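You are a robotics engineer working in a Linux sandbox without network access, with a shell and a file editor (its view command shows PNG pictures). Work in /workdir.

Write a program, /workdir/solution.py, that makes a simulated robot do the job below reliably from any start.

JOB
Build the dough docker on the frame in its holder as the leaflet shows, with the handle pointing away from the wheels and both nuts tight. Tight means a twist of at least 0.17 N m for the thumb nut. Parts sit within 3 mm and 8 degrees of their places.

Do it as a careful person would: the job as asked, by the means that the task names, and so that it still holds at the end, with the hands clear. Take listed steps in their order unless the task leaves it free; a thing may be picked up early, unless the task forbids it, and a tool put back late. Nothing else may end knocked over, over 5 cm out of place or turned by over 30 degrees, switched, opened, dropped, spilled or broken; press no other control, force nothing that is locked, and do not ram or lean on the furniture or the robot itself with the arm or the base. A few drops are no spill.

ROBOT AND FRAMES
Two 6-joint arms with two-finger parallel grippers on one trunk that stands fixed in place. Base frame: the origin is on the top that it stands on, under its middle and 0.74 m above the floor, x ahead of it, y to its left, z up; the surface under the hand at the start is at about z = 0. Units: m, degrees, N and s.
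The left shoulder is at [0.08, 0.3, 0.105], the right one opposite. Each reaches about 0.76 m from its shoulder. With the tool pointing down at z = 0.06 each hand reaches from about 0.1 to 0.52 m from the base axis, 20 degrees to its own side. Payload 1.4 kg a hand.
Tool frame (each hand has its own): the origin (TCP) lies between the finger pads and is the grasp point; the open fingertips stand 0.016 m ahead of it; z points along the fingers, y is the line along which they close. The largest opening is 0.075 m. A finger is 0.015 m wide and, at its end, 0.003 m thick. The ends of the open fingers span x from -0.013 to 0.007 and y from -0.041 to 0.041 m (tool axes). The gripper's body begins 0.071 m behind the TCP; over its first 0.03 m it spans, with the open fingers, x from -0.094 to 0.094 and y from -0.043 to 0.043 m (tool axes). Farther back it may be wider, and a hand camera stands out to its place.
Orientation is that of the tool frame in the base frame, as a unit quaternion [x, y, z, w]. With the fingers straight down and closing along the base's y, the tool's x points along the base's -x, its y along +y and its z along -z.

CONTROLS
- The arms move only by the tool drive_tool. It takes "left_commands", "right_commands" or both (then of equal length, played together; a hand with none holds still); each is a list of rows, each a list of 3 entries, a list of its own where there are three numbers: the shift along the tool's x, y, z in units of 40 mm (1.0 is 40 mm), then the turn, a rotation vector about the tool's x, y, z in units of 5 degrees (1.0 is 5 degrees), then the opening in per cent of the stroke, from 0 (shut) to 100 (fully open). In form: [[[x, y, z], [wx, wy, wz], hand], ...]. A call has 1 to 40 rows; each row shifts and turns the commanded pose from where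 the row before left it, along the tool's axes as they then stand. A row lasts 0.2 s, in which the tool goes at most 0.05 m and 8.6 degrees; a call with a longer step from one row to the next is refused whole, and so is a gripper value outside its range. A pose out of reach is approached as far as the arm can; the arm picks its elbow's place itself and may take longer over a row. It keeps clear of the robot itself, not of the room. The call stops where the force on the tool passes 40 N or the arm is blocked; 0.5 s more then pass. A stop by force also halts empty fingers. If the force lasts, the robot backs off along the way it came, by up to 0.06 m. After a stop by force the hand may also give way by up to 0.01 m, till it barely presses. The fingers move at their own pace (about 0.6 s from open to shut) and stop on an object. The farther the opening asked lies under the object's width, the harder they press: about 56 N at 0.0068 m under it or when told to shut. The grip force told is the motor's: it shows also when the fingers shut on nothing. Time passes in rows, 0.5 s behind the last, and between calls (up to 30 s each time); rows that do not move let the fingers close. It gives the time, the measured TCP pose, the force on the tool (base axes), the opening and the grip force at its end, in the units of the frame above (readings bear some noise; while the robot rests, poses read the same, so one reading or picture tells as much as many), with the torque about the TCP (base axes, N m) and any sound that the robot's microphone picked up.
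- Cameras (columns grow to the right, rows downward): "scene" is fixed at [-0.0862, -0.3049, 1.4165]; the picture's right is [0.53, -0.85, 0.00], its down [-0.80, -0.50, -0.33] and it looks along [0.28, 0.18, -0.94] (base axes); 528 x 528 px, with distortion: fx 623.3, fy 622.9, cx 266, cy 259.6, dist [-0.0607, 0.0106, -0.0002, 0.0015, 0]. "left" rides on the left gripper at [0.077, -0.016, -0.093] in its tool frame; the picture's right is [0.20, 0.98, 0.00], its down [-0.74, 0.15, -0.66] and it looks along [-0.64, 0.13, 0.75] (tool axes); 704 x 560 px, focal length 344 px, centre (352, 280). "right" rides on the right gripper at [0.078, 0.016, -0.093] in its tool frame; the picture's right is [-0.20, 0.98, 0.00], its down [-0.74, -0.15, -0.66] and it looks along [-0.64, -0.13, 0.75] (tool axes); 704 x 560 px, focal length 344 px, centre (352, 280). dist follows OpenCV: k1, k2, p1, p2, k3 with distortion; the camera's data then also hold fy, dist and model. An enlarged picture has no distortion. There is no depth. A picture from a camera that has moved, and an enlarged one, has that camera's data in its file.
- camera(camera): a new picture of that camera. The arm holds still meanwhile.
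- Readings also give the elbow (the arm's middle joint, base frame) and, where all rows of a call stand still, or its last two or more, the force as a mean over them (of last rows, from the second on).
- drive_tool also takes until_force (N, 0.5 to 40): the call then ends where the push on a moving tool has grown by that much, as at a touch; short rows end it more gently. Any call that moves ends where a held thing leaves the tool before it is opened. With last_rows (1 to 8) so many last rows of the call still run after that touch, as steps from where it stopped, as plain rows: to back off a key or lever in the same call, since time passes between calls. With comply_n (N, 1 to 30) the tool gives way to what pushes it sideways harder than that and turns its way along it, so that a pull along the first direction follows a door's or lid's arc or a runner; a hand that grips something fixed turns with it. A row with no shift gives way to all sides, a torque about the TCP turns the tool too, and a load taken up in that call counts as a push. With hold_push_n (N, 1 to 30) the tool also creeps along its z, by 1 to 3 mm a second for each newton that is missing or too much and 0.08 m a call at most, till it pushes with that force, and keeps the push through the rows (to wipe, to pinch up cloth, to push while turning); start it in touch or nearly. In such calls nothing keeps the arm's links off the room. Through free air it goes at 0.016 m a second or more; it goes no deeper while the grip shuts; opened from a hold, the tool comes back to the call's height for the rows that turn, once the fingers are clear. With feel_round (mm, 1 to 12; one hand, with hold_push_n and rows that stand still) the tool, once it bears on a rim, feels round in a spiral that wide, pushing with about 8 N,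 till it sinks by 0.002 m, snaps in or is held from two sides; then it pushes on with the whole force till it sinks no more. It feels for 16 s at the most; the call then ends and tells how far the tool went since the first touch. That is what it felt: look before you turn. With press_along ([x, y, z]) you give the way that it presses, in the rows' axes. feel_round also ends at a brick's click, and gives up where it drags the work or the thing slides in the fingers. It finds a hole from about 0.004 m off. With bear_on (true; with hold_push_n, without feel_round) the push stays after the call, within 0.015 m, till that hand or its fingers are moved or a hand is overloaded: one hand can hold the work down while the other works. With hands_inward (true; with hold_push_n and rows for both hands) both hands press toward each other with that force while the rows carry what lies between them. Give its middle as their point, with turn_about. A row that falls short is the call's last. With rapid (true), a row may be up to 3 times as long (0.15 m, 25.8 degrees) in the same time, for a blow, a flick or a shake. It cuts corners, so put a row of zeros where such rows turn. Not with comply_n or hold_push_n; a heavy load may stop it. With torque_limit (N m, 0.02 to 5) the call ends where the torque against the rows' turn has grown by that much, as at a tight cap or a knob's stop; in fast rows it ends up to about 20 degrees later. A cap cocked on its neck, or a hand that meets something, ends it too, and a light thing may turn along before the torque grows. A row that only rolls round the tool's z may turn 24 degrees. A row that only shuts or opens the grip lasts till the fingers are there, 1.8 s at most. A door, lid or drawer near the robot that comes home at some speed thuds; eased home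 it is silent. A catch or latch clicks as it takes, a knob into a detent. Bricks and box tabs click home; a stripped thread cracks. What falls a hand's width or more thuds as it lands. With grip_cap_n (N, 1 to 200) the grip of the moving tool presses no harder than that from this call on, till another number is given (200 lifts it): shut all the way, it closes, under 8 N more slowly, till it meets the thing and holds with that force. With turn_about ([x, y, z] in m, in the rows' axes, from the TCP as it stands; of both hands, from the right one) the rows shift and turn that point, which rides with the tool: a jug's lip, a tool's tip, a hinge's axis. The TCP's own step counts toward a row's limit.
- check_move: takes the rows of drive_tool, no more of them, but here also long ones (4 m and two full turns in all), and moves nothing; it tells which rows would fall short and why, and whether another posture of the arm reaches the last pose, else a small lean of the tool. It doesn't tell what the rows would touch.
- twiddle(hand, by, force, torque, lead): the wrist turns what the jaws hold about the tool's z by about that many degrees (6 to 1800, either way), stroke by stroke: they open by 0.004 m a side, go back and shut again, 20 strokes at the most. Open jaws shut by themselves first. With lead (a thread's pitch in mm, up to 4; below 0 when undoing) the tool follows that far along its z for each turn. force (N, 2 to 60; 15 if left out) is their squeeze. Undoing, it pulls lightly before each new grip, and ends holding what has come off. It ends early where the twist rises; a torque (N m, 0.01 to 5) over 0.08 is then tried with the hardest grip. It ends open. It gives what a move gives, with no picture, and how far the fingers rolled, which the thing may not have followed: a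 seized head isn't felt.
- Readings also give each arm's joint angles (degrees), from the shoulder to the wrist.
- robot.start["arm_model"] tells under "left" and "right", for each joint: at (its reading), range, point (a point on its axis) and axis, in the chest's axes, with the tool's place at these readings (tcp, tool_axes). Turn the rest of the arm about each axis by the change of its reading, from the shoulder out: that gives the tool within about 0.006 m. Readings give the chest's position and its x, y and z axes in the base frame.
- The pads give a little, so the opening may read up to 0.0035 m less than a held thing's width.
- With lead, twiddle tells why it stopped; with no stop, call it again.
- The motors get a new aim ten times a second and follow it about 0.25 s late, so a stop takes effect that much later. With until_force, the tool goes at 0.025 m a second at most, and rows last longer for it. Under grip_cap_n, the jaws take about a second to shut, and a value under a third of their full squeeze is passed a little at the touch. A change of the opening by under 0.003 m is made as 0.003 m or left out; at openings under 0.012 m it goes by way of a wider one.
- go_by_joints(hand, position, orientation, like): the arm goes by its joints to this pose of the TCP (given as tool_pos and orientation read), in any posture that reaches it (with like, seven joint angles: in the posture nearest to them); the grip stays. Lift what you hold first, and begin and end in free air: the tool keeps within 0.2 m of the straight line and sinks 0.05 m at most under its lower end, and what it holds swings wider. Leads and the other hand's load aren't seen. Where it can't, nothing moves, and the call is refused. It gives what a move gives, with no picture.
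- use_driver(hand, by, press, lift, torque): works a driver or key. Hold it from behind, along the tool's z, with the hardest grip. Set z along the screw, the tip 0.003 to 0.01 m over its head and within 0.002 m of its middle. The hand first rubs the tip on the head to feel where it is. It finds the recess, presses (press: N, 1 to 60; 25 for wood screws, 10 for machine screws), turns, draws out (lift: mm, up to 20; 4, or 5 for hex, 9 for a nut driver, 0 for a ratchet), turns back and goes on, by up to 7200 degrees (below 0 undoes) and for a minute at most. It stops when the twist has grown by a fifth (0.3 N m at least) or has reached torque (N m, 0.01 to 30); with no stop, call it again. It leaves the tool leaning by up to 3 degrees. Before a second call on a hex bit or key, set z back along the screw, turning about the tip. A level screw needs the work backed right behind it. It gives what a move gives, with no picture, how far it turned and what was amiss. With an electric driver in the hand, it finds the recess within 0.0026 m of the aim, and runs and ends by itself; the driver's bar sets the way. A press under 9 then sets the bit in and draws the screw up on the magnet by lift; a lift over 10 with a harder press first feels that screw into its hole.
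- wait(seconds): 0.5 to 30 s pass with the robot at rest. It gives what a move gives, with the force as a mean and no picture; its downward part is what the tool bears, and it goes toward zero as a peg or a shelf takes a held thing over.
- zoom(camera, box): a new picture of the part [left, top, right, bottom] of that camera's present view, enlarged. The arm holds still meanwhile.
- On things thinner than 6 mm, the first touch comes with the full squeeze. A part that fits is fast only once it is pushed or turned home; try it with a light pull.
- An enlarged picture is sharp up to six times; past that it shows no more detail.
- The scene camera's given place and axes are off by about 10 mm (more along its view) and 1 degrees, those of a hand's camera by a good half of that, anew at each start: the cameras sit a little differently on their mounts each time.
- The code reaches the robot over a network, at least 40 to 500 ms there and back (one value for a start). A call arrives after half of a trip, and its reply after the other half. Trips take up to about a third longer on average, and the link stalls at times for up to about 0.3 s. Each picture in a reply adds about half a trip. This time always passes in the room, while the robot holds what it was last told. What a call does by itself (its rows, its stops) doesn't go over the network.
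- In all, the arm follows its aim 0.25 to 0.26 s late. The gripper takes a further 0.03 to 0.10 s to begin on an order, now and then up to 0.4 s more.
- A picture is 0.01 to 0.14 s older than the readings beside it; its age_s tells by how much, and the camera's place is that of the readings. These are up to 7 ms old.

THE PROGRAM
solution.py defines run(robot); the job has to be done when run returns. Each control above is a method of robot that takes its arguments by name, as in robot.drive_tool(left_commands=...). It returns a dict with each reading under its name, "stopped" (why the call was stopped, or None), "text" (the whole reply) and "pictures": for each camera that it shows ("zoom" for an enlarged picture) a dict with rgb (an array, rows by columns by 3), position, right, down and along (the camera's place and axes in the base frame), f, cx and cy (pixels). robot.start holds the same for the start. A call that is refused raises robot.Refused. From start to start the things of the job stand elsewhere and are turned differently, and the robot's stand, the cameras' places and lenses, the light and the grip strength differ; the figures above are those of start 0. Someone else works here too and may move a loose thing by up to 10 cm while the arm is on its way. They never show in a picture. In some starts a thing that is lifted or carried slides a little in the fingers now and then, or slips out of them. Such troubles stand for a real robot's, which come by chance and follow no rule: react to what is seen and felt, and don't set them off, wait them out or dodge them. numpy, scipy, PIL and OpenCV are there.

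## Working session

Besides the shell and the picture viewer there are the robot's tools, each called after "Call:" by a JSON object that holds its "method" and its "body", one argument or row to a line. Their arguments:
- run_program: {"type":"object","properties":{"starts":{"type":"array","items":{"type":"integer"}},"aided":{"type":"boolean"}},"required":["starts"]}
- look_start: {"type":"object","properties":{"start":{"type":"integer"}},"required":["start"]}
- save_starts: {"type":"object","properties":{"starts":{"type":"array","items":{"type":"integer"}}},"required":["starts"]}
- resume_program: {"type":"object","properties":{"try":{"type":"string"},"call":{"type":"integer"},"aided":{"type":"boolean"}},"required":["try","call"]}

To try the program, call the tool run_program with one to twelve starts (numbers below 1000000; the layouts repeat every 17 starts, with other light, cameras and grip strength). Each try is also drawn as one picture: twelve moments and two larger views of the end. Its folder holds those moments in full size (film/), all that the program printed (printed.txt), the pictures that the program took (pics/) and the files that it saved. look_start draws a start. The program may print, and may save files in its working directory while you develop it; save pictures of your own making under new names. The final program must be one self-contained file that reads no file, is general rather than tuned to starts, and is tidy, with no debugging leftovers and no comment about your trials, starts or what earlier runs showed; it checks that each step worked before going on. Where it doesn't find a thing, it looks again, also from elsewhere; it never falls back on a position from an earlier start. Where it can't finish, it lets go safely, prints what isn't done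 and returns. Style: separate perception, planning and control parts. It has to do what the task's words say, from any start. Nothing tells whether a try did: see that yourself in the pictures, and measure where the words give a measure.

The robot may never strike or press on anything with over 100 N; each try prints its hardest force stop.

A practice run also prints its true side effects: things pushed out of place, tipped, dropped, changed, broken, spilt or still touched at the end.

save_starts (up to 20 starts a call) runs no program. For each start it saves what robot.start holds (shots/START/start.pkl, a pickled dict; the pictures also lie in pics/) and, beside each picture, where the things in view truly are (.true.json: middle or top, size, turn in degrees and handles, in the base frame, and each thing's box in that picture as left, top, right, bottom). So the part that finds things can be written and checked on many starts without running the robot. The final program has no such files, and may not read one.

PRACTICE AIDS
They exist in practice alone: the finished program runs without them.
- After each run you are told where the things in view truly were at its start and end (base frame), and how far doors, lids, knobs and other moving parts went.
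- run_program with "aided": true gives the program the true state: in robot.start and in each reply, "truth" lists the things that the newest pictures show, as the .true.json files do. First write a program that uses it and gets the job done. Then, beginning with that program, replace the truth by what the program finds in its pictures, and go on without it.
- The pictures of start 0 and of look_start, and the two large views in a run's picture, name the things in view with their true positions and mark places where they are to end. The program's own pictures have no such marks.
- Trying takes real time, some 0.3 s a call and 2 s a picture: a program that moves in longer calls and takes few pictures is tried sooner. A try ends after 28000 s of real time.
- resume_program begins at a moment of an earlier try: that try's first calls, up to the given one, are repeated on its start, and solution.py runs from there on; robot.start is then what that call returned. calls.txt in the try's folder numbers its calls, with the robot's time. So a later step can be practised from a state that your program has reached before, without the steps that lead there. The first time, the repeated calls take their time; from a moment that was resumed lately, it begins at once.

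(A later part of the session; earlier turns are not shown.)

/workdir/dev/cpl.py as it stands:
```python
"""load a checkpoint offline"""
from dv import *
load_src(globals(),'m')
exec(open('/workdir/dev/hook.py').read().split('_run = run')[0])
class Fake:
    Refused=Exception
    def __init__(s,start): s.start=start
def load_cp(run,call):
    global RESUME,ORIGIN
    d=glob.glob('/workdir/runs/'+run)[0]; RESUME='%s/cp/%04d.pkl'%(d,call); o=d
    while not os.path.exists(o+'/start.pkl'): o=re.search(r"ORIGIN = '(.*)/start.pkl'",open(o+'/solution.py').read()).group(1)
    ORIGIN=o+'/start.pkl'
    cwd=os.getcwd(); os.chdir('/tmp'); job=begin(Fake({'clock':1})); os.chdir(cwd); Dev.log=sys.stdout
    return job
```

```bash
cd /workdir/dev; cat src/f1_scene.py src/f2_sight.py src/d_fit.py
```

```text
# =============================================================================
# Perception: what is known of the table
# =============================================================================
class Scene:
    def __init__(self):
        self.holder = self.frame = self.leaflet = self.rest = None
        self.loose, self.mounted = [], []
        self.lost_near = None     # where a part was last known to be, till it is looked for
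        self.misses = []          # places where a part was expected and a close look showed none

    def things(self):
        return self.loose + self.mounted

    @contextmanager
    def including(self, *things):
        """For a while, these things also stand in the way."""
        self.loose += things
        try:
            yield
        finally:
            self.loose = [thing for thing in self.loose if thing not in things]

    def missing(self, kind):
        return STOCK[kind] - sum(thing.kind is kind for thing in self.things())

    def is_free(self, point, margin):
        return all(thing.gap_to(point) > margin for thing in self.loose)

    def has_room_for(self, thing):
        """Whether a part can lie there without running through another, or through the frame."""
        posts = [carried(self.frame, (x * MM, 0, (PLATE_TOP + 4) * MM)) for x in (ROUND_POST, SQUARE_POST)]
        return (all(other.gap_to(thing.middle) > (10 if other in self.loose else 3) * MM for other in self.things())
                and thing.gap_to(np.array(posts)).min() > 0)

    def assembly(self):
        """The edge model of the frame with all that is on it; the wheels may have spun, so their spikes are left out."""
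        shape = Shape().add(FRAME).add(HOLDER, edges=False)
        for thing in self.mounted:
            shape.add(HUB if thing.kind is WHEEL else thing.kind.shape, inverse(self.frame) @ thing.pose)
        return shape

    def on_top(self, points):
        """Points over the table, of which those over the holder are raised by its height."""
        if self.holder is None:
            return points
        over = np.all(np.abs(carried(inverse(self.holder), points)[..., :2]) < np.array([65, 40]) * MM, axis=-1)
        return points + over[..., None] * PLATE_TOP * MM * UP

    def cover(self):
        """What stands on the table and is no loose part, as solids that hide the table."""
        shape = Shape()
        shape.drum(75, 0, 300)
        if self.leaflet is not None:
            depth, height = LEAFLET_LENGTH * np.sin(np.radians(LEAFLET_LEAN)), LEAFLET_LENGTH * np.cos(np.radians(LEAFLET_LEAN))
            corners = [(x, side * (LEAFLET_WIDTH / 2 + 8), z) for side in (-1, 1) for x, z in ((-12, 0), (depth, 0), (depth - 12, height))]
            shape.solid(carried(self.leaflet, np.array(corners) * MM) / MM)
        if self.holder is not None:
            shape.solid(carried(self.holder, box_corners((-68, -43, 0), (68, 43, PLATE_TOP)) * MM) / MM)
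            shape.add(self.assembly(), self.frame, edges=False)
        return shape

    def furniture(self):
        """The leaflet with all behind it, and the wall along the table's right end."""
        solids = []
        if self.leaflet is not None:
            depth = LEAFLET_LENGTH * np.sin(np.radians(LEAFLET_LEAN))
            board = box((0, -LEAFLET_WIDTH / 2, 0), (120, LEAFLET_WIDTH / 2, LEAFLET_LENGTH))
            solids += [board.at(self.leaflet @ pose(rotation=turn([0, LEAFLET_LEAN, 0]))),
                       box((depth, -1500, 0), (depth + 500, 1500, 1000)).at(self.leaflet)]
        if self.holder is not None:
            rightward = spun_about_z(self.holder, 180 * (self.holder[1, 0] > 0))
            solids.append(box((TABLE_END + 55, -1500, 0), (1500, 1500, 1000)).at(rightward))
        return solids

    def fixtures(self):
        """The holder, the frame and the link's block; till the frame is found, all the room between the hands."""
        if self.holder is None:
            return [box((330, -200, 0), (900, 200, STUD_TOP))]
        solids = [box((-65, -40, 0), (65, 40, PLATE_TOP)).at(self.holder), box((-86, -12, 0), (86, 12, 7)).at(self.holder)]
        solids += [cylinder(radius, 0, top, x).at(self.frame) for x in (ROUND_POST, SQUARE_POST)
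                   for radius, top in ((6, SHOULDER), (3, STUD_TOP))]
        if self.rest is not None:
            solids += [box((-29, -17, 0), (29, 17, REST_HEIGHT)).at(self.rest), box((-50, -12, 0), (50, 12, 6)).at(self.rest)]
        return solids


# =============================================================================
# Perception: a part from close by, in the fingers and on the frame
# =============================================================================
PAD = np.array([0.0, 0.0, 9 * MM])      # where the fingers bear on a part, in the tool's axes


def fit_loose(shot, thing, reach):
    """A fit of a loose part within reach (m) of where it is believed to lie."""
    kind, far = thing.kind, reach > 0.01
    yaws = np.arange(-15, 16, 6) if far and (kind.spin or lean_of(thing.pose) > 45) else (0,)
    slides = (0, -0.03, 0.03) if far and kind is HANDLE else (0,)
    guesses = [shot.seen(turned_about(thing.pose, thing.middle, turn(UP * yaw)) @ pose((slide, 0, 0)))
               for slide in slides for yaw in yaws]
    up = np.abs(thing.pose[2, :3])
    fit = locate(kind.shape, shot.view, guesses, trust(5 * MM, 1 + 4 * up[:2], 1 + 4 * up[2]), reach, keep=3 * len(slides))
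    draw(shot, [(kind.shape, fit.pose)], "sight")  # DBG
    return fit


def shows_bore(shot, T):
    """Whether the upper face of the handle's socket, seen at pose T, has the dark bore in it; None if it is hidden."""
    picture, up = shot.view.pictures[-1], shot.camera[2, :3]
    square = np.stack(np.meshgrid(*[np.arange(-10, 10.1, 1)] * 2), axis=-1).reshape(-1, 2)
    points = carried(T, 13 * MM * UP) + 13 * MM * up + square * MM @ np.array([T[:3, 0], np.cross(up, T[:3, 0])])
    pixels, size = picture.project(points), np.abs(square).max(1)
    if not picture.contains(pixels).all() or shot.view.blind.hides(points, np.zeros(3)).mean() > 0.2:
        return None
    light = picture.rgb[tuple(pixels.round().astype(int).T[::-1])].mean(1) + 5
    note("bore", np.percentile(light[size <= 4], 25) / np.median(light[size >= 8]))  # DBG
    return np.percentile(light[size <= 4], 25) < 0.78 * np.median(light[size >= 8])


def sight_part(shot, thing, reach):
    """A loose part within reach (m) of where it is believed to lie: its pose, and how well it is shown."""
    kind, fit = thing.kind, fit_loose(shot, thing, reach)
    if kind is NUT and reach > 0.01:
        other = fit_loose(shot, thing.twin(), reach)
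        thing, fit = (thing.twin(), other) if other.support > fit.support + 0.04 else (thing, fit)
    seen, standing = Thing(kind, shot.camera @ fit.pose), abs(thing.pose[2, 2]) > 0.7
    yaw = turn_vector(seen.pose[:3, :3] @ thing.pose[:3, :3].T)[2] if kind.spin or not standing else 0
    if kind is HANDLE and reach > 0.01 and shows_bore(shot, fit.pose) not in (None, standing):
        thing = thing.twin()
    return shifted(turned_about(thing.pose, thing.middle, turn(UP * yaw)), seen.middle - thing.middle), fit.support


def find_held(kind, view, tool, hold):
    """A part between the fingers of a tool (in the camera's axes); it may have swung or slid since it had that hold."""
    best = locate(kind.shape, view, [tool @ hold], trust(1.5 * MM, (1, 1.5), 1), 2.5 * MM, scale=2.5, keep=2)
    for swings, reach in (((-10, -5, 5, 10), 3 * MM), (range(-40, 41, 5), 10 * MM)):
        guesses = [tool @ turned_about(hold, PAD, turn([0, swing, 0])) for swing in swings]
        fit = locate(kind.shape, view, guesses, trust(2 * MM, (1, 2), 1), reach, scale=2.5, keep=4)
        if fit.support > 0.9 * best.support and fit.evidence > 1.15 * best.evidence:
            best = fit
        if best.support > 0.45:
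            break
    return best


def watch_held(shot, assembly, frame, kind, fingers, relative, hold):
    """Fits of a part in the other hand's fingers, believed at that pose relative to the frame, and of the frame."""
    gripped = Shape().add(kind.shape).add(fingers, inverse(hold))
    seen = shot.seen(frame)
    stand = locate(assembly, shot.view.behind(gripped, seen @ relative), [seen], trust(2 * MM, 0.7, 0.7), 6 * MM)
    view = shot.view.behind(assembly, stand.pose)
    tool = locate(gripped, view, [stand.pose @ relative], trust(2 * MM, 1, 1), 6 * MM, scale=2).pose @ inverse(hold)
    return find_held(kind, view.behind(fingers, tool), tool, hold), stand


def relative_pose(sightings):
    """The part's pose in the frame's axes, from fits of both in each of some views."""
    first, total, pull = None, np.zeros((6, 6)), np.zeros(6)
    for part, frame in sightings:
        relative = inverse(frame.pose) @ part.pose
        first = relative if first is None else first
        back = relative[:3, :3].T
        carry = np.block([[back, -back @ np.cross(relative[:3, 3], np.eye(3)).T], [np.zeros((3, 3)), back]])
        sight = np.append(part.pose[:3, 3] @ part.pose[:3, :3], np.zeros(3))
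        weights = np.linalg.inv(np.linalg.inv(part.weights) + carry @ np.linalg.inv(frame.weights) @ carry.T
                                + 0.015 ** 2 * np.outer(sight, sight) + np.linalg.inv(trust(0.15 * MM, 0.3, 0.3)))
        total, pull = total + weights, pull + weights @ drift(first, relative)
    step = np.linalg.solve(total, pull)
    return first @ pose(step[:3], turn(np.degrees(step[3:])))


def find_on_post(shot, assembly, frame, kind, seat, low, high):
    """Fits of a part that is on its post, between those heights (m) over its seat, and of the frame."""
    shape = HUB if kind is WHEEL else kind.shape
    seen = shot.seen(frame)
    stand = locate(assembly, shot.view.behind(shape, seen @ raised(seat, max(low, 0))), [seen], trust(2 * MM, 1, 1), 6 * MM)
    guesses = [stand.pose @ raised(seat, height) for height in np.arange(low, high + 2 * MM, 2 * MM)]
    play = (0.3 if kind is NUT else 0.6) * MM
    part = locate(shape, shot.view.behind(assembly, stand.pose), guesses,
                  trust((play, play, 2 * MM), 0.5 if kind is NUT else 1.5, 2), 1.5 * MM, scale=2.5, keep=4)
    draw(shot, [(shape, part.pose), (assembly, stand.pose)], "post")  # DBG
    return part, stand


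# =============================================================================
# Perception: fitting edge models to pictures
# =============================================================================
class Picture:
    """One picture with its camera's lens; points are given in the camera's axes."""

    def __init__(self, rgb, focal, centre):
        self.rgb, self.focal, self.centre = rgb, focal, np.array(centre, float)
        self.size = np.array(rgb.shape[1::-1])
        self._reduced = {}

    @classmethod
    def of(cls, data):
        return cls(np.asarray(data["rgb"]), data["f"], (data["cx"] - 0.5, data["cy"] - 0.5))

    def reduced(self, factor):
        """The same view with about that many times fewer pixels across."""
        factor = 2 ** (round(2 * np.log2(factor)) / 2)
        if factor <= 1:
            return self
        if factor not in self._reduced:
            rgb = cv2.resize(self.rgb, None, fx=1 / factor, fy=1 / factor, interpolation=cv2.INTER_AREA)
            self._reduced[factor] = Picture(rgb, self.focal / factor, (self.centre + 0.5) / factor - 0.5)
        return self._reduced[factor]

    def project(self, points):
        return self.centre + self.focal * points[..., :2] / np.maximum(points[..., 2:], 1e-3)

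    def rays(self, pixels):
        flat = (np.asarray(pixels, float) - self.centre) / self.focal
        return np.concatenate([flat, np.ones_like(flat[..., :1])], axis=-1)

    def contains(self, pixels, margin=3):
        return np.all((pixels > margin) & (pixels < self.size - 1 - margin), axis=-1)

    @lru_cache(maxsize=8)
    def slopes(self):
        """Structure tensor of the log colours, in units of the picture's own grain."""
        image = cv2.GaussianBlur(np.log(self.rgb.astype(np.float32) + 40), (0, 0), 0.9)
        gx = cv2.Scharr(image, cv2.CV_32F, 1, 0, scale=1 / 32)
        gy = cv2.Scharr(image, cv2.CV_32F, 0, 1, scale=1 / 32)
        tensor = np.dstack([cv2.transform(product, np.ones((1, 3))) for product in (gx * gx, gx * gy, gy * gy)])
        grain = np.percentile(tensor[::4, ::4, 0] + tensor[::4, ::4, 2], 35)
        return tensor / np.float32(8 * grain + 0.012 ** 2)

    def contrast(self, pixels, normals):
        """How strong an edge with each row's normal is at that row's pixels."""
        tensor = cv2.remap(self.slopes(), pixels.astype(np.float32), None, cv2.INTER_LINEAR)
        nx, ny = normals[:, :1].astype(np.float32), normals[:, 1:].astype(np.float32)
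        across = nx * nx * tensor[..., 0] + 2 * nx * ny * tensor[..., 1] + ny * ny * tensor[..., 2]
        along = tensor[..., 0] + tensor[..., 2] - across
        return np.sqrt(np.maximum(across - 4 * along, 0))

    def crossings(self, pixels, normals, reach):
        """Edges met along each normal: their distances in pixels and how sure each is."""
        steps = np.arange(-reach - 1, reach + 2)
        profile = self.contrast(pixels[:, None] + steps[None, :, None] * normals[:, None], normals)
        before, here, after = profile[:, :-2], profile[:, 1:-1], profile[:, 2:]
        peak = (here > before) & (here >= after)
        offsets = steps[1:-1] + 0.5 * (after - before) / np.maximum(2 * here - before - after, 1e-6) * peak
        return offsets, peak * here ** 2 / (1 + here ** 2)


@dataclass
class View:
    """Pictures taken from one place, and the solids in front of the camera (in its axes)."""
    pictures: list
    blind: Shape = field(default_factory=Shape)

    def behind(self, shape, T):
        """The same view with one more thing that hides edges."""
        return View(self.pictures, Shape().add(self.blind).add(shape, T, edges=False))

    def wide(self):
        return View(self.pictures[-1:], self.blind)

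    def coarse(self, T, pixels_per_mm):
        """Its sharpest picture that holds the place, reduced to about that scale there."""
        place = T[:3, 3]
        picture = max(self.pictures, key=lambda p: p.focal if p.contains(p.project(place), 20) else -p.focal)
        return View([picture.reduced(picture.focal * MM / max(place[2], 0.03) / pixels_per_mm)], self.blind)

    def edges(self, shape, T):
        """The shape's visible edge points and their normals, each in the sharpest picture that holds it."""
        points, tangents = shape.outline(inverse(T)[:3, 3])
        points, tangents = carried(T, points), tangents @ T[:3, :3].T
        free = (points[:, 2] > 0.02) & ~self.blind.hides(points, np.zeros(3))
        for picture in sorted(self.pictures, key=lambda p: -p.focal):
            mine = free & picture.contains(picture.project(points))
            free &= ~mine
            if mine.any():
                run = unit(tangents[mine, :2] - points[mine, :2] * tangents[mine, 2:] / points[mine, 2:])
                yield picture, points[mine], np.column_stack([-run[:, 1], run[:, 0]])


@dataclass
class Fit:
    pose: np.ndarray        # of the shape in the camera's axes
    support: float          # the share of its visible edges that the pictures show
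    count: int              # how many edge points were in view
    weights: np.ndarray     # how firmly they fix its shift and turn, in its own axes

    @property
    def evidence(self):
        """How many more of its edge points are shown than chance would give."""
        return (self.support - 0.2) * self.count


def trust(shift, tilt, spin):
    """Weights for a pose believed to within that shift (m), tilt of its z axis and spin about it."""
    spread = np.concatenate([np.broadcast_to(shift, 3), np.radians([*np.broadcast_to(tilt, 2), spin])])
    return np.diag(spread ** -2.0)


def drift(belief, T):
    """Shift and turn (radians) from the believed pose to T, in T's axes."""
    return np.concatenate([(T[:3, 3] - belief[:3, 3]) @ T[:3, :3],
                           np.radians(turn_vector(belief[:3, :3].T @ T[:3, :3]))])


def support_of(shape, view, T, slack=1.0):
    """How well the pictures show the shape's edges at pose T, and how many are in view."""
    found = [np.zeros(0)]
    for picture, points, normals in view.edges(shape, T):
        offsets, sureness = picture.crossings(picture.project(points), normals, int(2 * slack + 1))
        found.append((sureness * np.exp(-0.5 * (offsets / slack) ** 2)).max(1))
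    found = np.concatenate(found)
    return float(found.sum() / (len(found) + 10)), len(found)


def refine(shape, view, start, belief, weights, blurs=(3, 2, 1.4, 1, 0.8)):
    """Slides the shape onto the nearest edges, held loosely to the believed pose.

    The blurs (pixels) tell how far an edge may lie from the shape in each round.
    """
    T, firmness = start, weights
    for blur in blurs:
        rows, offsets, sureness = [], [], []
        for picture, points, normals in view.edges(shape, T):
            found = picture.crossings(picture.project(points), normals, int(2.5 * blur + 1))
            depth = points[:, 2:]
            pull = picture.focal / depth * np.column_stack([normals, -np.sum(normals * points[:, :2] / depth, 1)])
            rows.append(np.hstack([pull, np.cross(points - T[:3, 3], pull)]).reshape(-1, 3) @ T[:3, :3])
            offsets.append(found[0])
            sureness.append(found[1])
        if not rows:
            break
        rows, offsets, sureness = np.vstack(rows).reshape(-1, 6), np.vstack(offsets), np.vstack(sureness)
        held = weights @ drift(belief, T)
        step = np.zeros(6)
        for _ in range(4):
            match = sureness * np.exp(-0.5 * ((offsets - (rows @ step)[:, None]) / blur) ** 2)
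            match /= (match.sum(1, keepdims=True) + 0.25) * blur ** 2 * max(1.0, len(rows) / 100)
            firmness = (rows.T * match.sum(1)) @ rows + weights
            step = np.linalg.solve(firmness, rows.T @ np.sum(match * offsets, 1) - held)
        T = T @ pose(step[:3], turn(np.degrees(step[3:])))
    return Fit(T, *support_of(shape, view, T), firmness)


def sweep(shape, view, guess, reach, keep):
    """Tries the guessed pose at all shifts across the view, up to reach (m); the best with their scores."""
    found = []
    for picture, points, normals in view.edges(shape, guess):
        middle, every = points.mean(0), max(1, len(points) // 120)
        span = min(40, int(reach * picture.focal / middle[2]) + 1)
        steps = np.arange(-span, span + 1.0)
        shifts = np.stack(np.meshgrid(steps, steps), axis=-1).reshape(-1, 2)
        contrast = picture.contrast(picture.project(points[::every])[:, None] + shifts, normals[::every])
        score = np.sum(contrast / (1.5 + contrast), 0) / (len(contrast) + 10)
        score = score.reshape(len(steps), -1)
        peaks = np.flatnonzero(score >= cv2.dilate(score, np.ones((5, 5), np.uint8)))
        for index in peaks[np.argsort(-score.flat[peaks])[:keep]]:
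            goal = picture.rays(picture.project(middle) + shifts[index]) * middle[2]
            found.append((score.flat[index], shifted(guess, goal - middle)))
    return found


def locate(shape, view, guesses, weights, reach, scale=1.5, keep=3):
    """The best fit within reach (m) of any of the guessed poses, each of which is trusted by those weights."""
    coarse = view.coarse(guesses[0], scale)
    starts = [(score, T, guess) for guess in guesses for score, T in sweep(shape, coarse, guess, reach, keep)]
    fits = []
    for _, T, guess in sorted(starts, key=lambda start: -start[0])[:keep]:
        T = refine(shape, coarse, T, guess, weights, (2, 1.4, 1)).pose
        fits.append(refine(shape, view, T, guess, weights))
    return max(fits, key=lambda fit: fit.evidence, default=Fit(guesses[0], 0.0, 0, weights))
```

```bash
cd /workdir/dev; cat src/f3_find.py src/j_survey.py src/m_job.py src/i_crew.py
```

```text
# =============================================================================
# Perception: finding things on the table
# =============================================================================
MAP_STEP, MAP_HEIGHT, MAP_RANGE = 4 * MM, 12 * MM, 0.56
MAP_POINTS = np.stack(np.meshgrid(np.arange(0, 0.85, MAP_STEP), np.arange(-0.7, 0.7, MAP_STEP), MAP_HEIGHT),
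                      axis=-1)[:, :, 0]
LEAST_SUPPORT = {HANDLE: 0.58, WHEEL: 0.45, NUT: 0.45, RING: 0.45, SLEEVE: 0.5, LINK: 0.66}


class TableMap:
    """A wide view laid flat on the table, and how strongly each tint shows there."""

    def __init__(self, shot, cover, surface=MAP_POINTS):
        self.shot, self.surface, picture, camera = shot, surface, shot.view.pictures[-1], shot.camera
        points = carried(inverse(camera), surface)
        pixels = picture.project(points)
        self.range = np.linalg.norm(points, axis=-1).astype(np.float32)
        seen = picture.contains(pixels) & (self.range < MAP_RANGE)
        seen[seen] = ~shot.view.blind.hides(points[seen], np.zeros(3))
        seen[seen] = ~cover.hides(surface[seen], camera[:3, 3])
        self.seen = cv2.erode(seen.astype(np.uint8), np.ones((3, 3), np.uint8)) > 0
        colours = cv2.remap(cv2.GaussianBlur(picture.rgb, (0, 0), 1.2), pixels.astype(np.float32), None, cv2.INTER_LINEAR)
        grey = np.median(colours[seen], axis=0) if seen.any() else np.full(3, 128)
        colours[~self.seen] = grey
        red, green, blue = np.moveaxis(np.log((colours + 10.0) / (grey + 10.0)), -1, 0)
        light = np.log((colours[..., 1] + 10.0) / (cv2.medianBlur(colours[..., 1].copy(), 25) + 10.0))
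        plain = np.maximum(np.abs(red - green), np.abs(green - blue)) < 0.22
        tints = {"white": light * plain / 0.35, "black": -light * plain / 0.7,
                 "green": (green - np.maximum(red, blue)) / 0.35,
                 "red": (red - green - 1.5 * np.abs(green - blue)) / 0.6,
                 "wood": np.minimum(2.5 * (red - green), green - blue - 0.3 * (red - green)) / 0.25}
        self.tints = {name: np.clip(1.25 * tint - 0.25, 0, 1).astype(np.float16) for name, tint in tints.items()}
        self.tints["any"] = np.max(list(self.tints.values()), axis=0)

    def spots(self, tint, size):
        """Places where a patch of about that size (mm) has the tint, and how promising each is."""
        image, blur = self.tints[tint].astype(np.float32), 0.3 * size * MM / MAP_STEP
        patch = cv2.GaussianBlur(image, (0, 0), blur) - cv2.GaussianBlur(image, (0, 0), 4 * blur)
        peaks = (patch >= cv2.dilate(patch, np.ones((7, 7), np.uint8))) & (patch > 0.1) & self.seen
        return [(strength / (far + 0.15), self.shot, point)
                for strength, far, point in zip(patch[peaks], self.range[peaks], self.surface[peaks])]


def at_height(eye, point, height):
    """Where the eye's ray through the point has that height."""
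    return eye + (point - eye) * (height - eye[2]) / (point[2] - eye[2])


def fit_on_table(kind, shot, spot, lie):
    """A part that lies in that way (its pose at the origin) round the spot, and how well the view shows it."""
    eye, middle = shot.camera[:3, 3], kind.solids[0].pose[:3, 3]
    lie = raised(lie, spot[2] - MAP_HEIGHT)
    height = carried(lie, middle)[2]
    period = kind.spin if lean_of(lie) < 45 or lean_of(lie) > 135 else 360
    guesses = []
    for yaw in np.arange(0, period or 1, min(period / 4, 12) or 1):
        T = upright((0, 0, 0), yaw) @ lie
        guesses.append(shot.seen(shifted(T, at_height(eye, spot, height) - carried(T, middle))))
    fit = locate(kind.shape, shot.view.wide(), guesses, trust(12 * MM, 2, 6), (8 + 0.25 * kind.length) * MM, scale=0.8)
    T = shot.camera @ fit.pose
    whole = len(kind.shape.outline(inverse(fit.pose)[:3, 3])[0])
    found = at_height(eye, carried(T, middle), height)
    T = upright((0, 0, 0), heading_of((T[:3, :3] @ lie[:3, :3].T)[:, 0])) @ lie
    return Thing(kind, shifted(T, found - carried(T, middle))), fit.support * min(1, fit.count / (0.8 * whole))


def lies_of(kind, fallen):
    """The ways in which a part may lie on the table, as its poses at the origin."""
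    lies = [pose(UP * REST_HEIGHT * MM)] if kind is LINK else []
    if fallen or not lies:
        lies.append(np.eye(4))
    if fallen and kind not in (WHEEL, LINK):
        lies.append(pose(UP * kind.width / 2 * MM, turn([90, 0, 0])))
    if fallen and kind is NUT:
        lies.append(pose(UP * kind.height * MM, turn([180, 0, 0])))
    return lies


def candidates(maps, scene, kind):
    """Spots that may be a part of that kind and are not yet accounted for, the most promising first."""
    tried = []
    for _, shot, spot in sorted((spot for table in maps for spot in table.spots(kind.tint, min(kind.length, 60))),
                                key=lambda spot: -spot[0]):
        if scene.is_free(spot, 6 * MM) and sum(np.linalg.norm(spot - other) < 0.025 for other in tried) < 3:
            tried.append(spot)
            yield shot, spot


def find_parts(maps, scene, fallen):
    """Adds to the scene those of the missing parts that the maps show, the best shown first."""
    spots = {kind: candidates(maps, scene, kind) for kind in STOCK}
    for _, (kind, least) in itertools.product(range(3), LEAST_SUPPORT.items()):
        batch = itertools.islice(spots[kind], 12 + 5 * scene.missing(kind) if scene.missing(kind) else 0)
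        found = [fit_on_table(kind, shot, spot, lie) for shot, spot in batch for lie in lies_of(kind, fallen)]
        for thing, support in sorted(found, key=lambda find: -find[1]):
            doubt = 0.04 * sum(np.linalg.norm(miss - thing.middle) < 0.02 for miss in scene.misses) ** 2
            if support > least + doubt and scene.missing(kind) and scene.has_room_for(thing):
                note("found", kind.name, round(support, 2), thing.middle[:2] / MM, round(lean_of(thing.pose)), versus(kind, thing.pose))  # DBG
                scene.loose.append(thing)
                if kind is LINK and scene.rest is None:
                    scene.rest = upright(thing.pose[:3, 3] * (1, 1, 0), yaw_of(thing.pose))


def either_way(view, T):
    """The frame in its holder near that pose, the better way round, and its lead in evidence over the other."""
    worse, better = sorted((refine(FRAME_IN_HOLDER, view, start, start, trust(0.03, 5, 8))
                            for start in (T, spun_about_z(T, 180))), key=lambda fit: fit.evidence)
    return better, better.evidence - worse.evidence


def find_holder(maps):
    """The frame in its holder, at one of the largest patches of wood, from cameras that may be some degrees off."""
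    spots = sorted((spot for table in maps for spot in table.spots("wood", 100)), key=lambda spot: -spot[0])
    for _, shot, spot in spots[:6]:
        eye, guesses = shot.camera[:3, 3], []
        for x, y in itertools.product((-4, 0, 4), repeat=2):
            camera = turned_about(shot.camera, eye, turn([x, y, 0]))
            middle = at_height(eye, carried(camera @ inverse(shot.camera), spot), MAP_HEIGHT)
            guesses += [inverse(camera) @ upright(middle * (1, 1, 0), yaw) for yaw in range(0, 180, 15)]
        view = shot.view.wide()
        fit, _ = either_way(view, locate(FRAME_IN_HOLDER, view, guesses, trust(0.03, 5, 8), 0.04, scale=0.4, keep=5).pose)
        note("holder", round(fit.support, 2), fit.count, versus(None, shot.camera @ fit.pose))  # DBG
        if fit.support > 0.55 and fit.count > 150:
            seen = shot.camera @ fit.pose
            return upright(seen[:3, 3] * (1, 1, 0), yaw_of(seen))
    return None


def sight_holder(shot, holder, roughly):
    """The frame in its holder from close by; roughly tells that the camera may still be some degrees off."""
    if roughly:
        pivot = shot.arm.tool(shot.joints)[:3, 3]
        guesses = [shot.seen(turned_about(holder, pivot, turn([x, y, 0]))) for x in range(-6, 7, 3) for y in range(-6, 7, 3)]
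        fit = locate(FRAME_IN_HOLDER, shot.view.wide(), guesses, trust(0.03, 5, 5), 0.03, scale=0.7, keep=5)
    else:
        fit = locate(FRAME_IN_HOLDER, shot.view, [shot.seen(holder)], trust(0.01, 2, 2), 0.008, scale=0.8, keep=2)
    return either_way(shot.view, fit.pose)


def find_leaflet(shots):
    """The leaflet's pose: the middle of its lower edge, with x pointing away. It is lighter than what lies round it."""
    lean = np.radians(LEAFLET_LEAN)
    slope, side = np.array([np.sin(lean), 0, np.cos(lean)]), np.array([0.0, 1.0, 0.0])
    border = [(side * y, slope) for y in np.linspace(-0.47, 0.47, 14) * LEAFLET_WIDTH]
    border += [(side * end * LEAFLET_WIDTH / 2 + slope * up, -end * side)
               for end in (-1, 1) for up in np.linspace(0.05, 0.7, 8) * LEAFLET_LENGTH]
    border, inward = np.moveaxis(np.array(border), 1, 0)
    lights = []
    for shot in shots:
        picture = shot.view.pictures[-1].reduced(2)
        light = np.log(cv2.morphologyEx(picture.rgb[..., 1], cv2.MORPH_CLOSE, np.ones((5, 5), np.uint8)) + np.float32(10))
        rays = picture.rays(np.moveaxis(np.indices(light.shape)[::-1, ::4, ::4], 0, -1))
        hidden = shot.view.blind.hides(rays.reshape(-1, 3), np.zeros(3)).reshape(rays.shape[:2]).astype(np.uint8)
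        light[cv2.resize(cv2.dilate(hidden, np.ones((3, 3), np.uint8)), light.shape[::-1]) > 0] = np.nan
        lights.append((inverse(shot.camera), picture, light))

    def score(places, margin):
        local = np.vstack([border + margin * inward, border - margin * inward]) * MM
        points = local @ spun(2, -np.radians(places[:, 2])) + (places * (1, 1, 0))[:, None]
        total = np.zeros(len(places))
        for camera, picture, light in lights:
            pixels = picture.project(carried(camera, points)).astype(np.float32)
            inside, outside = np.split(cv2.remap(light, pixels, None, cv2.INTER_NEAREST, borderValue=np.nan), 2, axis=1)
            total += np.nansum(np.clip(inside - outside, -0.3, 0.3), axis=1)
        return total

    places = np.array(list(itertools.product(np.arange(0.3, 0.8, 0.025), np.arange(-0.45, 0.46, 0.03), range(-72, 73, 8))))
    step = np.array([0.025, 0.03, 8])
    for margin in (22, 14, 9, 6):
        scores = np.concatenate([score(batch, margin) for batch in np.array_split(places, 12)])
        best = places[np.argsort(-scores)[:12]]
        step /= 2
        places = np.unique((best[:, None] + step * np.array(list(itertools.product((-1, 0, 1), repeat=3)))).reshape(-1, 3), axis=0)
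    return upright(best[0] * (1, 1, 0), best[0, 2]) if scores.max() > 6 else None


# =============================================================================
# Control: looking round
# =============================================================================
# Poses of the left hand (x, y, z, heading, tilt) that see its half of the table; the right hand mirrors them.
ROUND_OF_VIEWS = ((0.40, 0.33, 0.17, 3, 20), (0.30, 0.33, 0.17, 5, 5), (0.17, 0.12, 0.15, -65, 0),
                  (0.27, 0.15, 0.17, -35, 5), (0.27, 0.30, 0.15, -95, 0), (0.24, 0.45, 0.15, -55, 0))
# Poses that see the frame from close by: distance short of it, height, heading from the arm's own, tilt.
CALIBRATION_VIEWS = ((0.12, 0.19, 0, 20), (0.07, 0.195, 0, 35), (0.02, 0.195, 45, 45), (0.02, 0.195, -45, 45),
                     (0.04, 0.2, 0, 55))
SPARE_VIEWS = ((0.14, 0.18, 30, 25), (0.14, 0.18, -30, 25), (0.17, 0.15, 0, 35))
MOST_GLANCES = 30


class Survey:
    """Finds the cameras, the frame, the errors of the arms and the parts."""

    def __init__(self, crew):
        self.crew, self.scene = crew, crew.scene
        self.calibration = Calibration([hand.arm for hand in crew.hands])
        self.shots = []

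    def maps(self):
        cover = self.scene.cover()
        return [TableMap(shot, cover) for shot in self.shots]

    def look_round(self):
        for hand in self.crew.hands:
            self.find_camera(hand)
        for hand in self.crew.hands:
            self.shots.append(hand.look())
            side = hand.arm.outward
            for x, y, z, heading, tilt in ROUND_OF_VIEWS:
                if self.crew.go(hand, [tool_pose((x, y * side, z), heading * side, tilt)]):
                    self.shots.append(hand.look())
        self.find_frame()
        for hand in self.crew.hands:
            self.crew.park(self.crew.other(hand))
            self.calibrate(hand)
        self.scene.leaflet = find_leaflet(self.shots)
        maps, self.shots = self.maps(), []
        find_parts(maps, self.scene, fallen=False)
        self.search(maps)

    @staticmethod
    def find_camera(hand):
        """Finds where the camera sits on the hand, from how it sees the fingers."""
        views = {}
        for opening in (MAX_OPENING, 0):
            hand.open_to(opening)
            views[opening] = View(hand.look(hand.tool[:3, 3], 2.4, wide=True).view.pictures)
        fit = fit_mount(hand.arm, views.pop(0), views)
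        note("mount", hand.side, fit.support, (inverse(fit.pose) - hand.arm.read_mount)[:3, 3] / MM)  # DBG
        hand.arm.mount = inverse(fit.pose)

    def find_frame(self):
        self.scene.leaflet = find_leaflet(self.shots)
        first = self.maps()
        for maps in itertools.chain([first], ([table] for table in self.glances(first))):
            self.scene.holder = self.scene.frame = find_holder(maps)
            if self.scene.holder is not None:
                return
        raise Unfinished("the frame is not to be seen")

    def calibrate(self, hand):
        for number, (back, height, aside, tilt) in enumerate(CALIBRATION_VIEWS + SPARE_VIEWS):
            count, place = self.calibration.count(hand.arm), self.scene.holder[:3, 3]
            if number >= len(CALIBRATION_VIEWS) and count >= 3:
                break
            heading = heading_of(place - hand.arm.base)
            T = tool_pose(place - back * direction(heading) + height * UP, heading + aside, tilt)
            if not np.isfinite(self.crew.room(hand).cost(T[None], 0)[0]) or not self.crew.go(hand, [T]):
                continue
            shot = hand.look(place + 0.1 * UP, 2, wide=True)
            self.shots.append(shot)
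            fit, lead = sight_holder(shot, self.scene.holder, roughly=count == 0)
            note("calib", hand.side, round(fit.support, 2), fit.count, round(lead))  # DBG
            if fit.support > 0.45:
                self.calibration.add(shot, fit, lead)
                self.scene.holder = self.scene.frame = self.calibration.holder
        note("errors", hand.arm.errors, self.calibration.place)  # DBG
        if not self.calibration.count(hand.arm):
            raise Unfinished(f"the {hand.side} camera does not make out the frame")

    def glances(self, maps, near=None):
        """New views of the table, each time of where something that those maps miss is likeliest to be."""
        rooms, cover, surface = self.crew.rooms(), self.scene.cover(), self.scene.on_top(MAP_POINTS)
        odds, taken = likely_places(rooms, near), []
        for _ in range(MOST_GLANCES):
            odds = odds * np.maximum(np.prod([1 - table.seen * clearness(table.range) for table in maps], axis=0), 0.06)
            views = [(share / (1 + distance(hand.tool, T)), hand, T) for hand, room in zip(self.crew.hands, rooms)
                     for share, T in overlooks(room, odds) if not any(np.allclose(T, before) for before in taken)]
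            _, hand, T = max(views, key=lambda view: view[0])
            taken.append(T)
            self.crew.park(self.crew.other(hand))
            hand.asked = 0
            maps = [TableMap(hand.look(), cover, surface)] if self.crew.go(hand, [T]) else []
            note("glance", hand.side, T[:3, 3], ht(T), len(maps))  # DBG
            [draw(table.shot, [], "glance") for table in maps]  # DBG
            yield from maps

    def search(self, maps=()):
        """Looks for the parts that are missing, till none is or all the table has been seen."""
        near, self.scene.lost_near = self.scene.lost_near, None
        glances = self.glances(maps, near)
        while any(self.scene.missing(kind) for kind in STOCK) and (table := next(glances, None)):
            find_parts([table], self.scene, fallen=not maps)

    def inspect(self):
        """Checks that the finished docker stands upright in its holder."""
        middle = carried(self.scene.frame, UP * 0.09)
        for hand in self.crew.hands:
            self.crew.park(self.crew.other(hand))
            hand.asked = MAX_OPENING
            poses = lookouts(self.crew.room(hand), middle + 0.06 * UP, yaw_of(self.scene.frame))
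            if self.crew.go(hand, poses[:6]):
                shot = hand.look(middle, 1.5)
                fit = locate(self.scene.assembly(), shot.view, [shot.seen(self.scene.frame)], trust(3 * MM, 2, 2), 10 * MM)
                note("inspect", fit.support, fit.count, lean_of(shot.camera @ fit.pose))  # DBG
                draw(shot, [(self.scene.assembly(), fit.pose)], "inspect")  # DBG
                if fit.support > 0.3 and lean_of(shot.camera @ fit.pose) < 6:
                    return
        raise Unfinished("the docker is not seen to stand upright in its holder")


# =============================================================================
# Control: the job
# =============================================================================
class Job:
    def __init__(self, robot):
        self.crew = Crew(robot)
        self.survey = Survey(self.crew)
        self.picker = Picker(self.crew, self.survey)

    @property
    def steps_left(self):
        return leaflet_steps()[len(self.crew.scene.mounted):]

    def build(self):
        if not self.crew.scene.things():  # DBG
            self.survey.look_round()
        while self.steps_left:
            checkpoint(self, "step")  # DBG
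            self.do(self.steps_left[0])
        self.survey.inspect()

    def do(self, step):
        for _ in range(ATTEMPTS):
            try:
                self.picker.clear_way(self.steps_left)
                hand, goal = self.picker.fetch(step)
                (Screwing if step.kind is NUT else Mounting)(self.crew, hand, step, goal).run()
            except Setback as setback:
                print(f"{step}: {setback}")
                note("SETBACK", setback)  # DBG
            if step not in self.steps_left:
                return
        raise Unfinished(f"{ATTEMPTS} attempts have failed")

    def leave(self):
        """Sets down what is still held, and takes both hands clear."""
        for hand in self.crew.hands:
            try:
                if self.picker.holder() is hand:
                    self.picker.set_down(hand)
                self.crew.park(hand)
            except Setback as setback:
                print(f"the {hand.side} hand is not clear: {setback}")


def run(robot):
    job = Job(robot)
    job = begin(robot)  # DBG
    try:
        job.build()
        print("The dough docker is built, and both nuts are tight.")
    except (Setback, Unfinished) as trouble:
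        print(f"Stopped: {trouble}. Not done: {'; '.join(map(str, job.steps_left)) or 'the last check'}.")
    job.leave()
# =============================================================================
# Control: both hands in the scene
# =============================================================================
class Crew:
    def __init__(self, robot):
        self.hands = [Hand(robot, side) for side in ("left", "right")]
        self.scene = Scene()

    def other(self, hand):
        return self.hands[1 - self.hands.index(hand)]

    def hand_of(self, arm):
        return next(hand for hand in self.hands if hand.arm is arm)

    def room(self, hand, alone=False, margin=3.0):
        """The hand's free room, with the other hand where it is, or else parked."""
        other = self.other(hand)
        joints = other.arm.joints_for(parking(other.arm)) if alone else other.joints
        return Room(hand.arm, self.scene, other.arm, joints, hand.shunned, margin)

    def rooms(self, margin=3.0):
        return [self.room(hand, True, margin) for hand in self.hands]

    def way(self, hand, T, beyond=()):
        """A free way to that pose that the robot accepts, along with the poses beyond it; None if there is none."""
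        load = part_balls(hand.held, hand.hold) if hand.held else None
        beyond = [hand.arm.joints_for(further) for further in beyond]
        if beyond and hand.arm.slack(np.array(beyond)).min() < -1:
            return None
        routes = self.room(hand).routes(hand.joints, hand.arm.joints_for(T), max(hand.opening, hand.asked), load)
        for way in itertools.islice(routes, 10):
            on_the_way, at_the_end = hand.refusals(way, beyond)
            if at_the_end:
                break
            if not on_the_way:
                return way
        return None

    def go(self, hand, poses):
        """Goes to the first of the poses that there is a way to; tells whether there was any."""
        for T in poses:
            way = self.way(hand, T)
            if way is not None:
                hand.travel(way)
                return True
        return False

    def park(self, hand):
        T = parking(hand.arm)
        if distance(hand.tool, T) > 0.02 and not self.go(hand, [T]):
            hand.rise(0.04)
            if not self.go(hand, [T]):
                raise Setback(f"no free way for the {hand.side} arm to stand aside")
```

```bash
cd /workdir/dev; cat src/h_hand.py src/b_shape.py; cat t53.py
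```

```text
# =============================================================================
# Control: one hand
# =============================================================================
ROW_SHIFT, ROW_TURN = 0.04, 7.5       # the longest row used
ROWS_PER_CALL = 40


class Setback(Exception):
    """A step did not go as planned; the job looks again and retries."""


class Unfinished(Exception):
    """A step cannot be done, and retrying would not help."""


class Hand:
    """Drives one arm with its gripper, and takes pictures with its camera."""

    def __init__(self, robot, side):
        self.robot, self.side, self.arm = robot, side, Arm(side, robot.start)
        self.reply = robot.start
        self.anchor()
        self.asked = MAX_OPENING
        self.held = self.hold = None     # the part in the fingers, and its pose in the tool's axes
        self.shunned = []                # poses that it failed to take

    def anchor(self):
        """Takes the command to be where the tool is, as at the start and after a stop."""
        self.aim = self.reading          # the commanded pose
        self.course = self.joints        # where the joints would stand if the hand touched nothing
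        self.bias = np.zeros(6)          # by how much the command has to lead that, apart from friction
        self.moves = 0                   # through free air, that the bias was learnt from

    @property
    def reading(self):
        return read_pose(self.reply, self.side)

    @property
    def joints(self):
        return self.arm.read_joints(self.reading)

    @property
    def tool(self):
        return self.arm.tool(self.joints)

    @property
    def opening(self):
        return self.reply[f"{self.side}_width"] / MM

    @property
    def strain(self):
        """How far the command lies beyond the tool, in the base frame."""
        return (self.arm.tool(self.course) - self.tool)[:3, 3]

    @property
    def holding(self):
        return self.held is not None and -4.5 < self.opening - self.held.width < 3

    def rows(self, aims):
        steps = [inverse(a) @ b for a, b in zip([self.aim, *aims], aims)]
        return {f"{self.side}_commands": [[(step[:3, 3] / 0.04).tolist(), (turn_vector(step[:3, :3]) / 5).tolist(),
                                           100 * self.asked / MAX_OPENING] for step in steps]}

    def refusals(self, way, beyond=()):
        """Asks the robot whether it would refuse the way to its end, and whether any of the joint angles beyond it."""
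        corners = np.array([self.joints, *way])
        lengths = np.append(0, np.cumsum(np.abs(np.diff(corners, axis=0)).max(1) + 1e-6))
        marks = np.linspace(0, lengths[-1], min(ROWS_PER_CALL - len(beyond), int(lengths[-1] / 5) + 2))
        joints = np.column_stack([np.interp(marks, lengths, column) for column in corners.T])
        try:
            text = self.robot.check_move(**self.rows(self.arm.reading(np.vstack([joints, *beyond]))))["text"]
        except self.robot.Refused:
            return True, False
        short = re.search(r"fall short: row ([\d, ]+)", text)
        rows = np.array(re.findall(r"\d+", short.group(1)) if short else [], int)
        note("   refusal", text[:60], "...", text[text.find("("):][:70]) if short else 0  # DBG
        return bool(np.any(rows < len(joints))), bool(np.any(rows >= len(joints)))

    def drive(self, aims, **options):
        """Plays one row for each commanded pose; tells why it was stopped, if it was."""
        for first in range(0, len(aims), ROWS_PER_CALL):
            batch = aims[first:first + ROWS_PER_CALL]
            try:
                self.reply = self.robot.drive_tool(**self.rows(batch), **options)
            except self.robot.Refused as refusal:
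                raise Setback(f"the {self.side} arm refused a move: {refusal}") from None
            self.aim = batch[-1]
            if self.reply["stopped"]:
                self.anchor()
                return self.reply["stopped"]
        return None

    def follow(self, way, pace=1.0, opening=None, **options):
        """Runs through these joint angles, easing in and out; a new opening is reached first."""
        corners = [self.course, *way]
        if self.arm.slack(np.array(corners[1:])).min() < -1:
            raise Setback(f"the {self.side} arm cannot reach that far")
        joints = np.vstack([np.linspace(a, b, int(np.abs(b - a).max() / 2) + 2) for a, b in zip(corners, corners[1:])])
        poses = self.arm.reading(joints)
        rows = np.cumsum([0] + [max(distance(a, b) / ROW_SHIFT, turn_between(a, b) / ROW_TURN) / pace + 1e-9
                                for a, b in zip(poses, poses[1:])])
        speeds = np.ones(1)
        while speeds.sum() < rows[-1]:
            ramp = np.arange(len(speeds) + 1)
            speeds = np.minimum(1, 0.4 * (1 + np.minimum(ramp, ramp[::-1])))
        marks = np.append(0, np.cumsum(speeds)) / speeds.sum() * rows[-1]
        joints = np.column_stack([np.interp(marks, rows, column) for column in joints.T])
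        aims, sense = [], np.zeros(6)
        if opening is not None:
            aims, self.asked = [self.aim], opening
        for before, after in zip(joints, joints[1:]):
            sense = np.clip(sense + (after - before) / 0.12, -1, 1)
            aims.append(self.arm.reading(after + self.bias + sense * self.arm.friction(after)))
        self.course = joints[-1]
        return self.drive(aims, **options)

    def travel(self, way, pace=1.0, **options):
        """Follows a way through free air."""
        self.course = self.joints
        stopped = self.follow(way, pace, **options)
        if stopped:
            raise Setback(stopped)
        if "out of reach" not in self.reply["text"]:
            self.moves += 1
            self.bias += (self.course - self.joints) * max(0.15, 1 / (self.moves + 0.3))
        elif np.linalg.norm(self.strain) > 6 * MM:
            raise Setback(f"the {self.side} arm fell short")

    def line(self, goal):
        """Joint angles along the straight line of the tool from its course to the goal."""
        start = self.arm.tool(self.course)
        count = int(max(distance(start, goal) / 0.008, turn_between(start, goal) / 4)) + 1
        return self.arm.joints_for(np.array([blend(start, goal, (k + 1) / count) for k in range(count)]))

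    def glide(self, goal, pace=0.5, **options):
        self.course = self.joints
        self.travel(self.line(goal), pace, **options)

    def press(self, goal, pace=0.25, **options):
        """Moves the command along a straight line, whether or not the tool can follow."""
        return self.follow(self.line(goal), pace, **options)

    def stir(self, goal, radius):
        """Presses toward the goal while it circles twice round it, which frees a part that has caught on an edge."""
        circle = [shifted(goal, radius * direction(angle)) for angle in np.arange(0.0, 720, 30)]
        return self.follow(self.arm.joints_for(np.array([*circle, goal])), 0.03)

    def settle(self, goal, tolerance, point=(0, 0, 0), tries=3):
        """Goes to the goal, and tries anew till that point of the tool is within the tolerance (twice that in height)."""
        for _ in range(tries):
            self.glide(goal, 0.3)
            miss = carried(self.tool, point) - carried(goal, point)
            note("   settle", miss / MM)  # DBG
            if np.linalg.norm(miss * (1, 1, 0.5)) < tolerance:
                break

    def shift(self, shift, pace=0.6):
        """Goes straight by that shift, or by as much of it as is in reach."""
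        joints = self.arm.joints_for(np.array([shifted(self.tool, share * shift) for share in np.linspace(0, 1, 12)]))
        reached = int(np.cumprod(self.arm.slack(joints) > -0.5).sum())
        if np.linalg.norm(shift) > MM and reached > 1:
            self.travel(joints[1:reached], pace)

    def rise(self, height, pace=0.6):
        self.shift(max(height, 0) * UP, pace)

    def open_to(self, opening, force=200):
        self.asked = float(np.clip(opening, 0, MAX_OPENING))
        self.drive([self.aim], grip_cap_n=force)

    def look(self, point=None, zoom=2.0, wide=False):
        """A view from the camera: wide, enlarged round a point, or both."""
        lens, pictures = self.arm.lens, []
        if point is not None:
            half = lens.size / zoom / 2
            middle = np.clip(lens.project(carried(inverse(self.arm.camera(self.joints)), point)), half, lens.size - half)
            corners = np.concatenate([middle - half, middle + half]).astype(int).tolist()
            pictures.append(self.robot.zoom(camera=self.side, box=corners)["pictures"]["zoom"])
        if point is None or wide:
            pictures.append(self.robot.camera(camera=self.side)["pictures"][self.side])
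        view = View([Picture.of(data) for data in pictures])
        joints = self.arm.read_joints(camera_pose(pictures[0]) @ inverse(self.arm.read_mount))
        return Shot(self.arm, joints, view.behind(finger_shape(round(self.opening)), inverse(self.arm.camera_in_tool)))



# =============================================================================
# Perception: edge models of the things
# =============================================================================
class Shape:
    """The edges of a rigid thing, and the convex solids that can hide edges.

    It is built in millimetres and kept in metres.
    """

    def __init__(self):
        self.creases = np.zeros((0, 4, 3))   # point, tangent, normals of both faces
        self.rods = np.zeros((0, 8))         # point on the axis, axis, radius, taper
        self.solids = []                     # rows of outward normal and offset

    def crease(self, points, tangents, face_a, face_b):
        rows = np.stack(np.broadcast_arrays(points * MM, tangents, face_a, face_b), axis=1)
        self.creases = np.concatenate([self.creases, rows])

    def line(self, a, b, face_a, face_b, step=1.5):
        a, b = np.array(a, float), np.array(b, float)
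        count = max(2, round(np.linalg.norm(b - a) / step))
        shares = (np.arange(count)[:, None] + 0.5) / count
        self.crease(a + shares * (b - a), unit(b - a), np.array(face_a, float), np.array(face_b, float))

    def rod(self, a, b, radius_a, radius_b, step=1.5):
        """A cylinder or cone, whose outline depends on where it is seen from."""
        a, b = np.array(a, float), np.array(b, float)
        length = np.linalg.norm(b - a)
        count = max(2, round(length / step))
        shares = (np.arange(count)[:, None] + 0.5) / count
        rows = np.hstack([(a + shares * (b - a)) * MM, np.tile(unit(b - a), (count, 1)),
                          (radius_a + shares * (radius_b - radius_a)) * MM,
                          np.full((count, 1), (radius_b - radius_a) / length)])
        self.rods = np.concatenate([self.rods, rows])

    def solid(self, corners):
        planes = ConvexHull(np.asarray(corners) * MM).equations
        self.solids.append(np.unique(planes.round(7), axis=0))

    def drum(self, radius, bottom, top, centre=(0, 0, 0)):
        rim = centre + radius * direction(np.arange(0, 360, 22.5))
        self.solid(np.vstack([rim + UP * bottom, rim + UP * top]))

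    def lathe(self, profile, step=1.5):
        """A turned surface about z; its (radius, height) corners run up the outside and in over the top."""
        profile = np.array(profile, float)
        runs = unit(np.diff(profile, axis=0))
        for corner, before, after in zip(profile[1:-1], runs[:-1], runs[1:]):
            out = direction(np.linspace(0, 360, max(16, round(6.3 * corner[0] / step)), endpoint=False))
            self.crease(corner[0] * out + UP * corner[1], np.cross(UP, out),
                        before[1] * out - before[0] * UP, after[1] * out - after[0] * UP)
        for low, high in zip(profile[:-1], profile[1:]):
            if high[1] - low[1] > 2:
                self.rod(UP * low[1], UP * high[1], low[0], high[0], step)

    def block(self, low, high, step=1.5, rounding=0.0):
        """A box; its rounded edges lie a little inside the sharp ones."""
        for along in range(3):
            i, j = (along + 1) % 3, (along + 2) % 3
            for si, sj in itertools.product((-1, 1), repeat=2):
                a, b = np.array(low, float), np.array(high, float)
                a[i] = b[i] = (high if si > 0 else low)[i] - 0.3 * si * rounding
                a[j] = b[j] = (high if sj > 0 else low)[j] - 0.3 * sj * rounding
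                self.line(a, b, si * np.eye(3)[i], sj * np.eye(3)[j], step)
        self.solid(box_corners(np.add(low, 0.3 * rounding), np.subtract(high, 0.3 * rounding)))

    def add(self, other, T=np.eye(4), edges=True):
        """Takes in another shape at pose T; without its edges it only hides things."""
        R, p = T[:3, :3], T[:3, 3]
        if edges:
            creases = other.creases @ R.T
            creases[:, 0] += p
            rods = np.hstack([carried(T, other.rods[:, :3]), other.rods[:, 3:6] @ R.T, other.rods[:, 6:]])
            self.creases = np.concatenate([self.creases, creases])
            self.rods = np.concatenate([self.rods, rods])
        for planes in other.solids:
            normals = planes[:, :3] @ R.T
            self.solids.append(np.column_stack([normals, planes[:, 3] - normals @ p]))
        return self

    def edges(self, eye):
        """Points and tangents of all edges for that eye, and which of them face it."""
        points, tangents, face_a, face_b = self.creases.transpose(1, 0, 2)
        sight = unit(eye - points)
        facing = np.maximum(np.sum(face_a * sight, 1), np.sum(face_b * sight, 1)) > 0.02
        centre, axis, radius, taper = np.split(self.rods, [3, 6, 7], axis=1)
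        along = np.sum((eye - centre) * axis, 1, keepdims=True)
        across = eye - centre - along * axis
        cosine = (radius + taper * along) / np.linalg.norm(across, axis=1, keepdims=True)
        across, sine = unit(across), np.sqrt(np.clip(1 - cosine ** 2, 0, 1))
        points, tangents, facing = [points], [tangents], [facing]
        for side in (-1, 1):
            out = cosine * across + side * sine * np.cross(axis, across)
            points.append(centre + radius * out)
            tangents.append(unit(axis + taper * out))
            facing.append(np.abs(cosine[:, 0]) < 0.9)
        return np.concatenate(points), np.concatenate(tangents), np.concatenate(facing)

    def hides(self, points, eye):
        """Which of the points lie behind one of the solids."""
        hidden = np.zeros(len(points), bool)
        for planes in self.solids:
            start = points @ planes[:, :3].T + planes[:, 3] + 0.25 * MM
            rate = (eye - points) @ planes[:, :3].T
            crossing = -start / np.where(np.abs(rate) < 1e-12, 1e-12, rate)
            enter = np.where(rate < 0, crossing, 0.0).max(1)
            leave = np.where(rate >= 0, crossing, 1.0).min(1)
            hidden |= np.maximum(enter, 0) < np.minimum(leave, 1)
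        return hidden

    def outline(self, eye):
        """Points and tangents of the edges that the eye sees."""
        points, tangents, facing = self.edges(eye)
        points, tangents = points[facing], tangents[facing]
        seen = ~self.hides(points, eye)
        return points[seen], tangents[seen]

from cpl import *
import cpl
Dev.log=open('/dev/null','w')
def swollen(shape,by):
    s=Shape(); s.solids=[p-(0,0,0,by) for p in shape.solids]; return s
want=sys.argv[1]; BY=[float(x) for x in sys.argv[2:]]
for log in sorted(glob.glob('/workdir/runs/02[68]*/log.txt')):
    d=os.path.dirname(log); kind=None; rows=[[] for _ in BY]
    for l in open(log):
        m=re.search(r'PLAN (.*?) on ',l)
        if m: kind=KINDS[m.group(1)]
        if kind is None or kind.name!=want or not re.search(r'\d frame ',l): continue
        p=pickle.load(open('%s/dbg/%04d_aim.pkl'%(d,int(l.split()[0])),'rb'))
        f=[t for t in p['truth'] if t['name']=='docker frame']; c=[t for t in p['truth'] if NAMES.get(t['name']) is kind and t['centre'][2]>.1]
        if not f or not c: continue
        F=upright(np.array(f[0]['centre'])-.0815*UP,f[0]['yaw']); true=carried(inverse(F),max(c,key=lambda t:t['centre'][2])['centre'])
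        sc=Scene(); sc.frame=sc.holder=np.eye(4); sc.mounted=[Thing(s.kind,s.seat) for s in leaflet_steps()[:p['mounted']]]
        b=Shape(); b.solids=p['blind']; view=View([Picture(cv2.imdecode(a,1),fo,c) for a,fo,c in p['pics']],b); held=p['poses'][0]
        for by,row in zip(BY,rows):
            st=locate(sc.assembly(),view.behind(swollen(kind.shape,by*MM),held),[inverse(p['camera'])@F],trust(2*MM,.7,.7),6*MM)
            e=(carried(inverse(st.pose)@held,kind.solids[0].pose[:3,3])-true)/MM
            row.append('%.2f/%d %+.1f,%+.1f'%(st.support,st.count,e[0],e[1]))
    for by,row in zip(BY,rows):
        if row: print(d[-3:],by,' | '.join(row[:6]))
```

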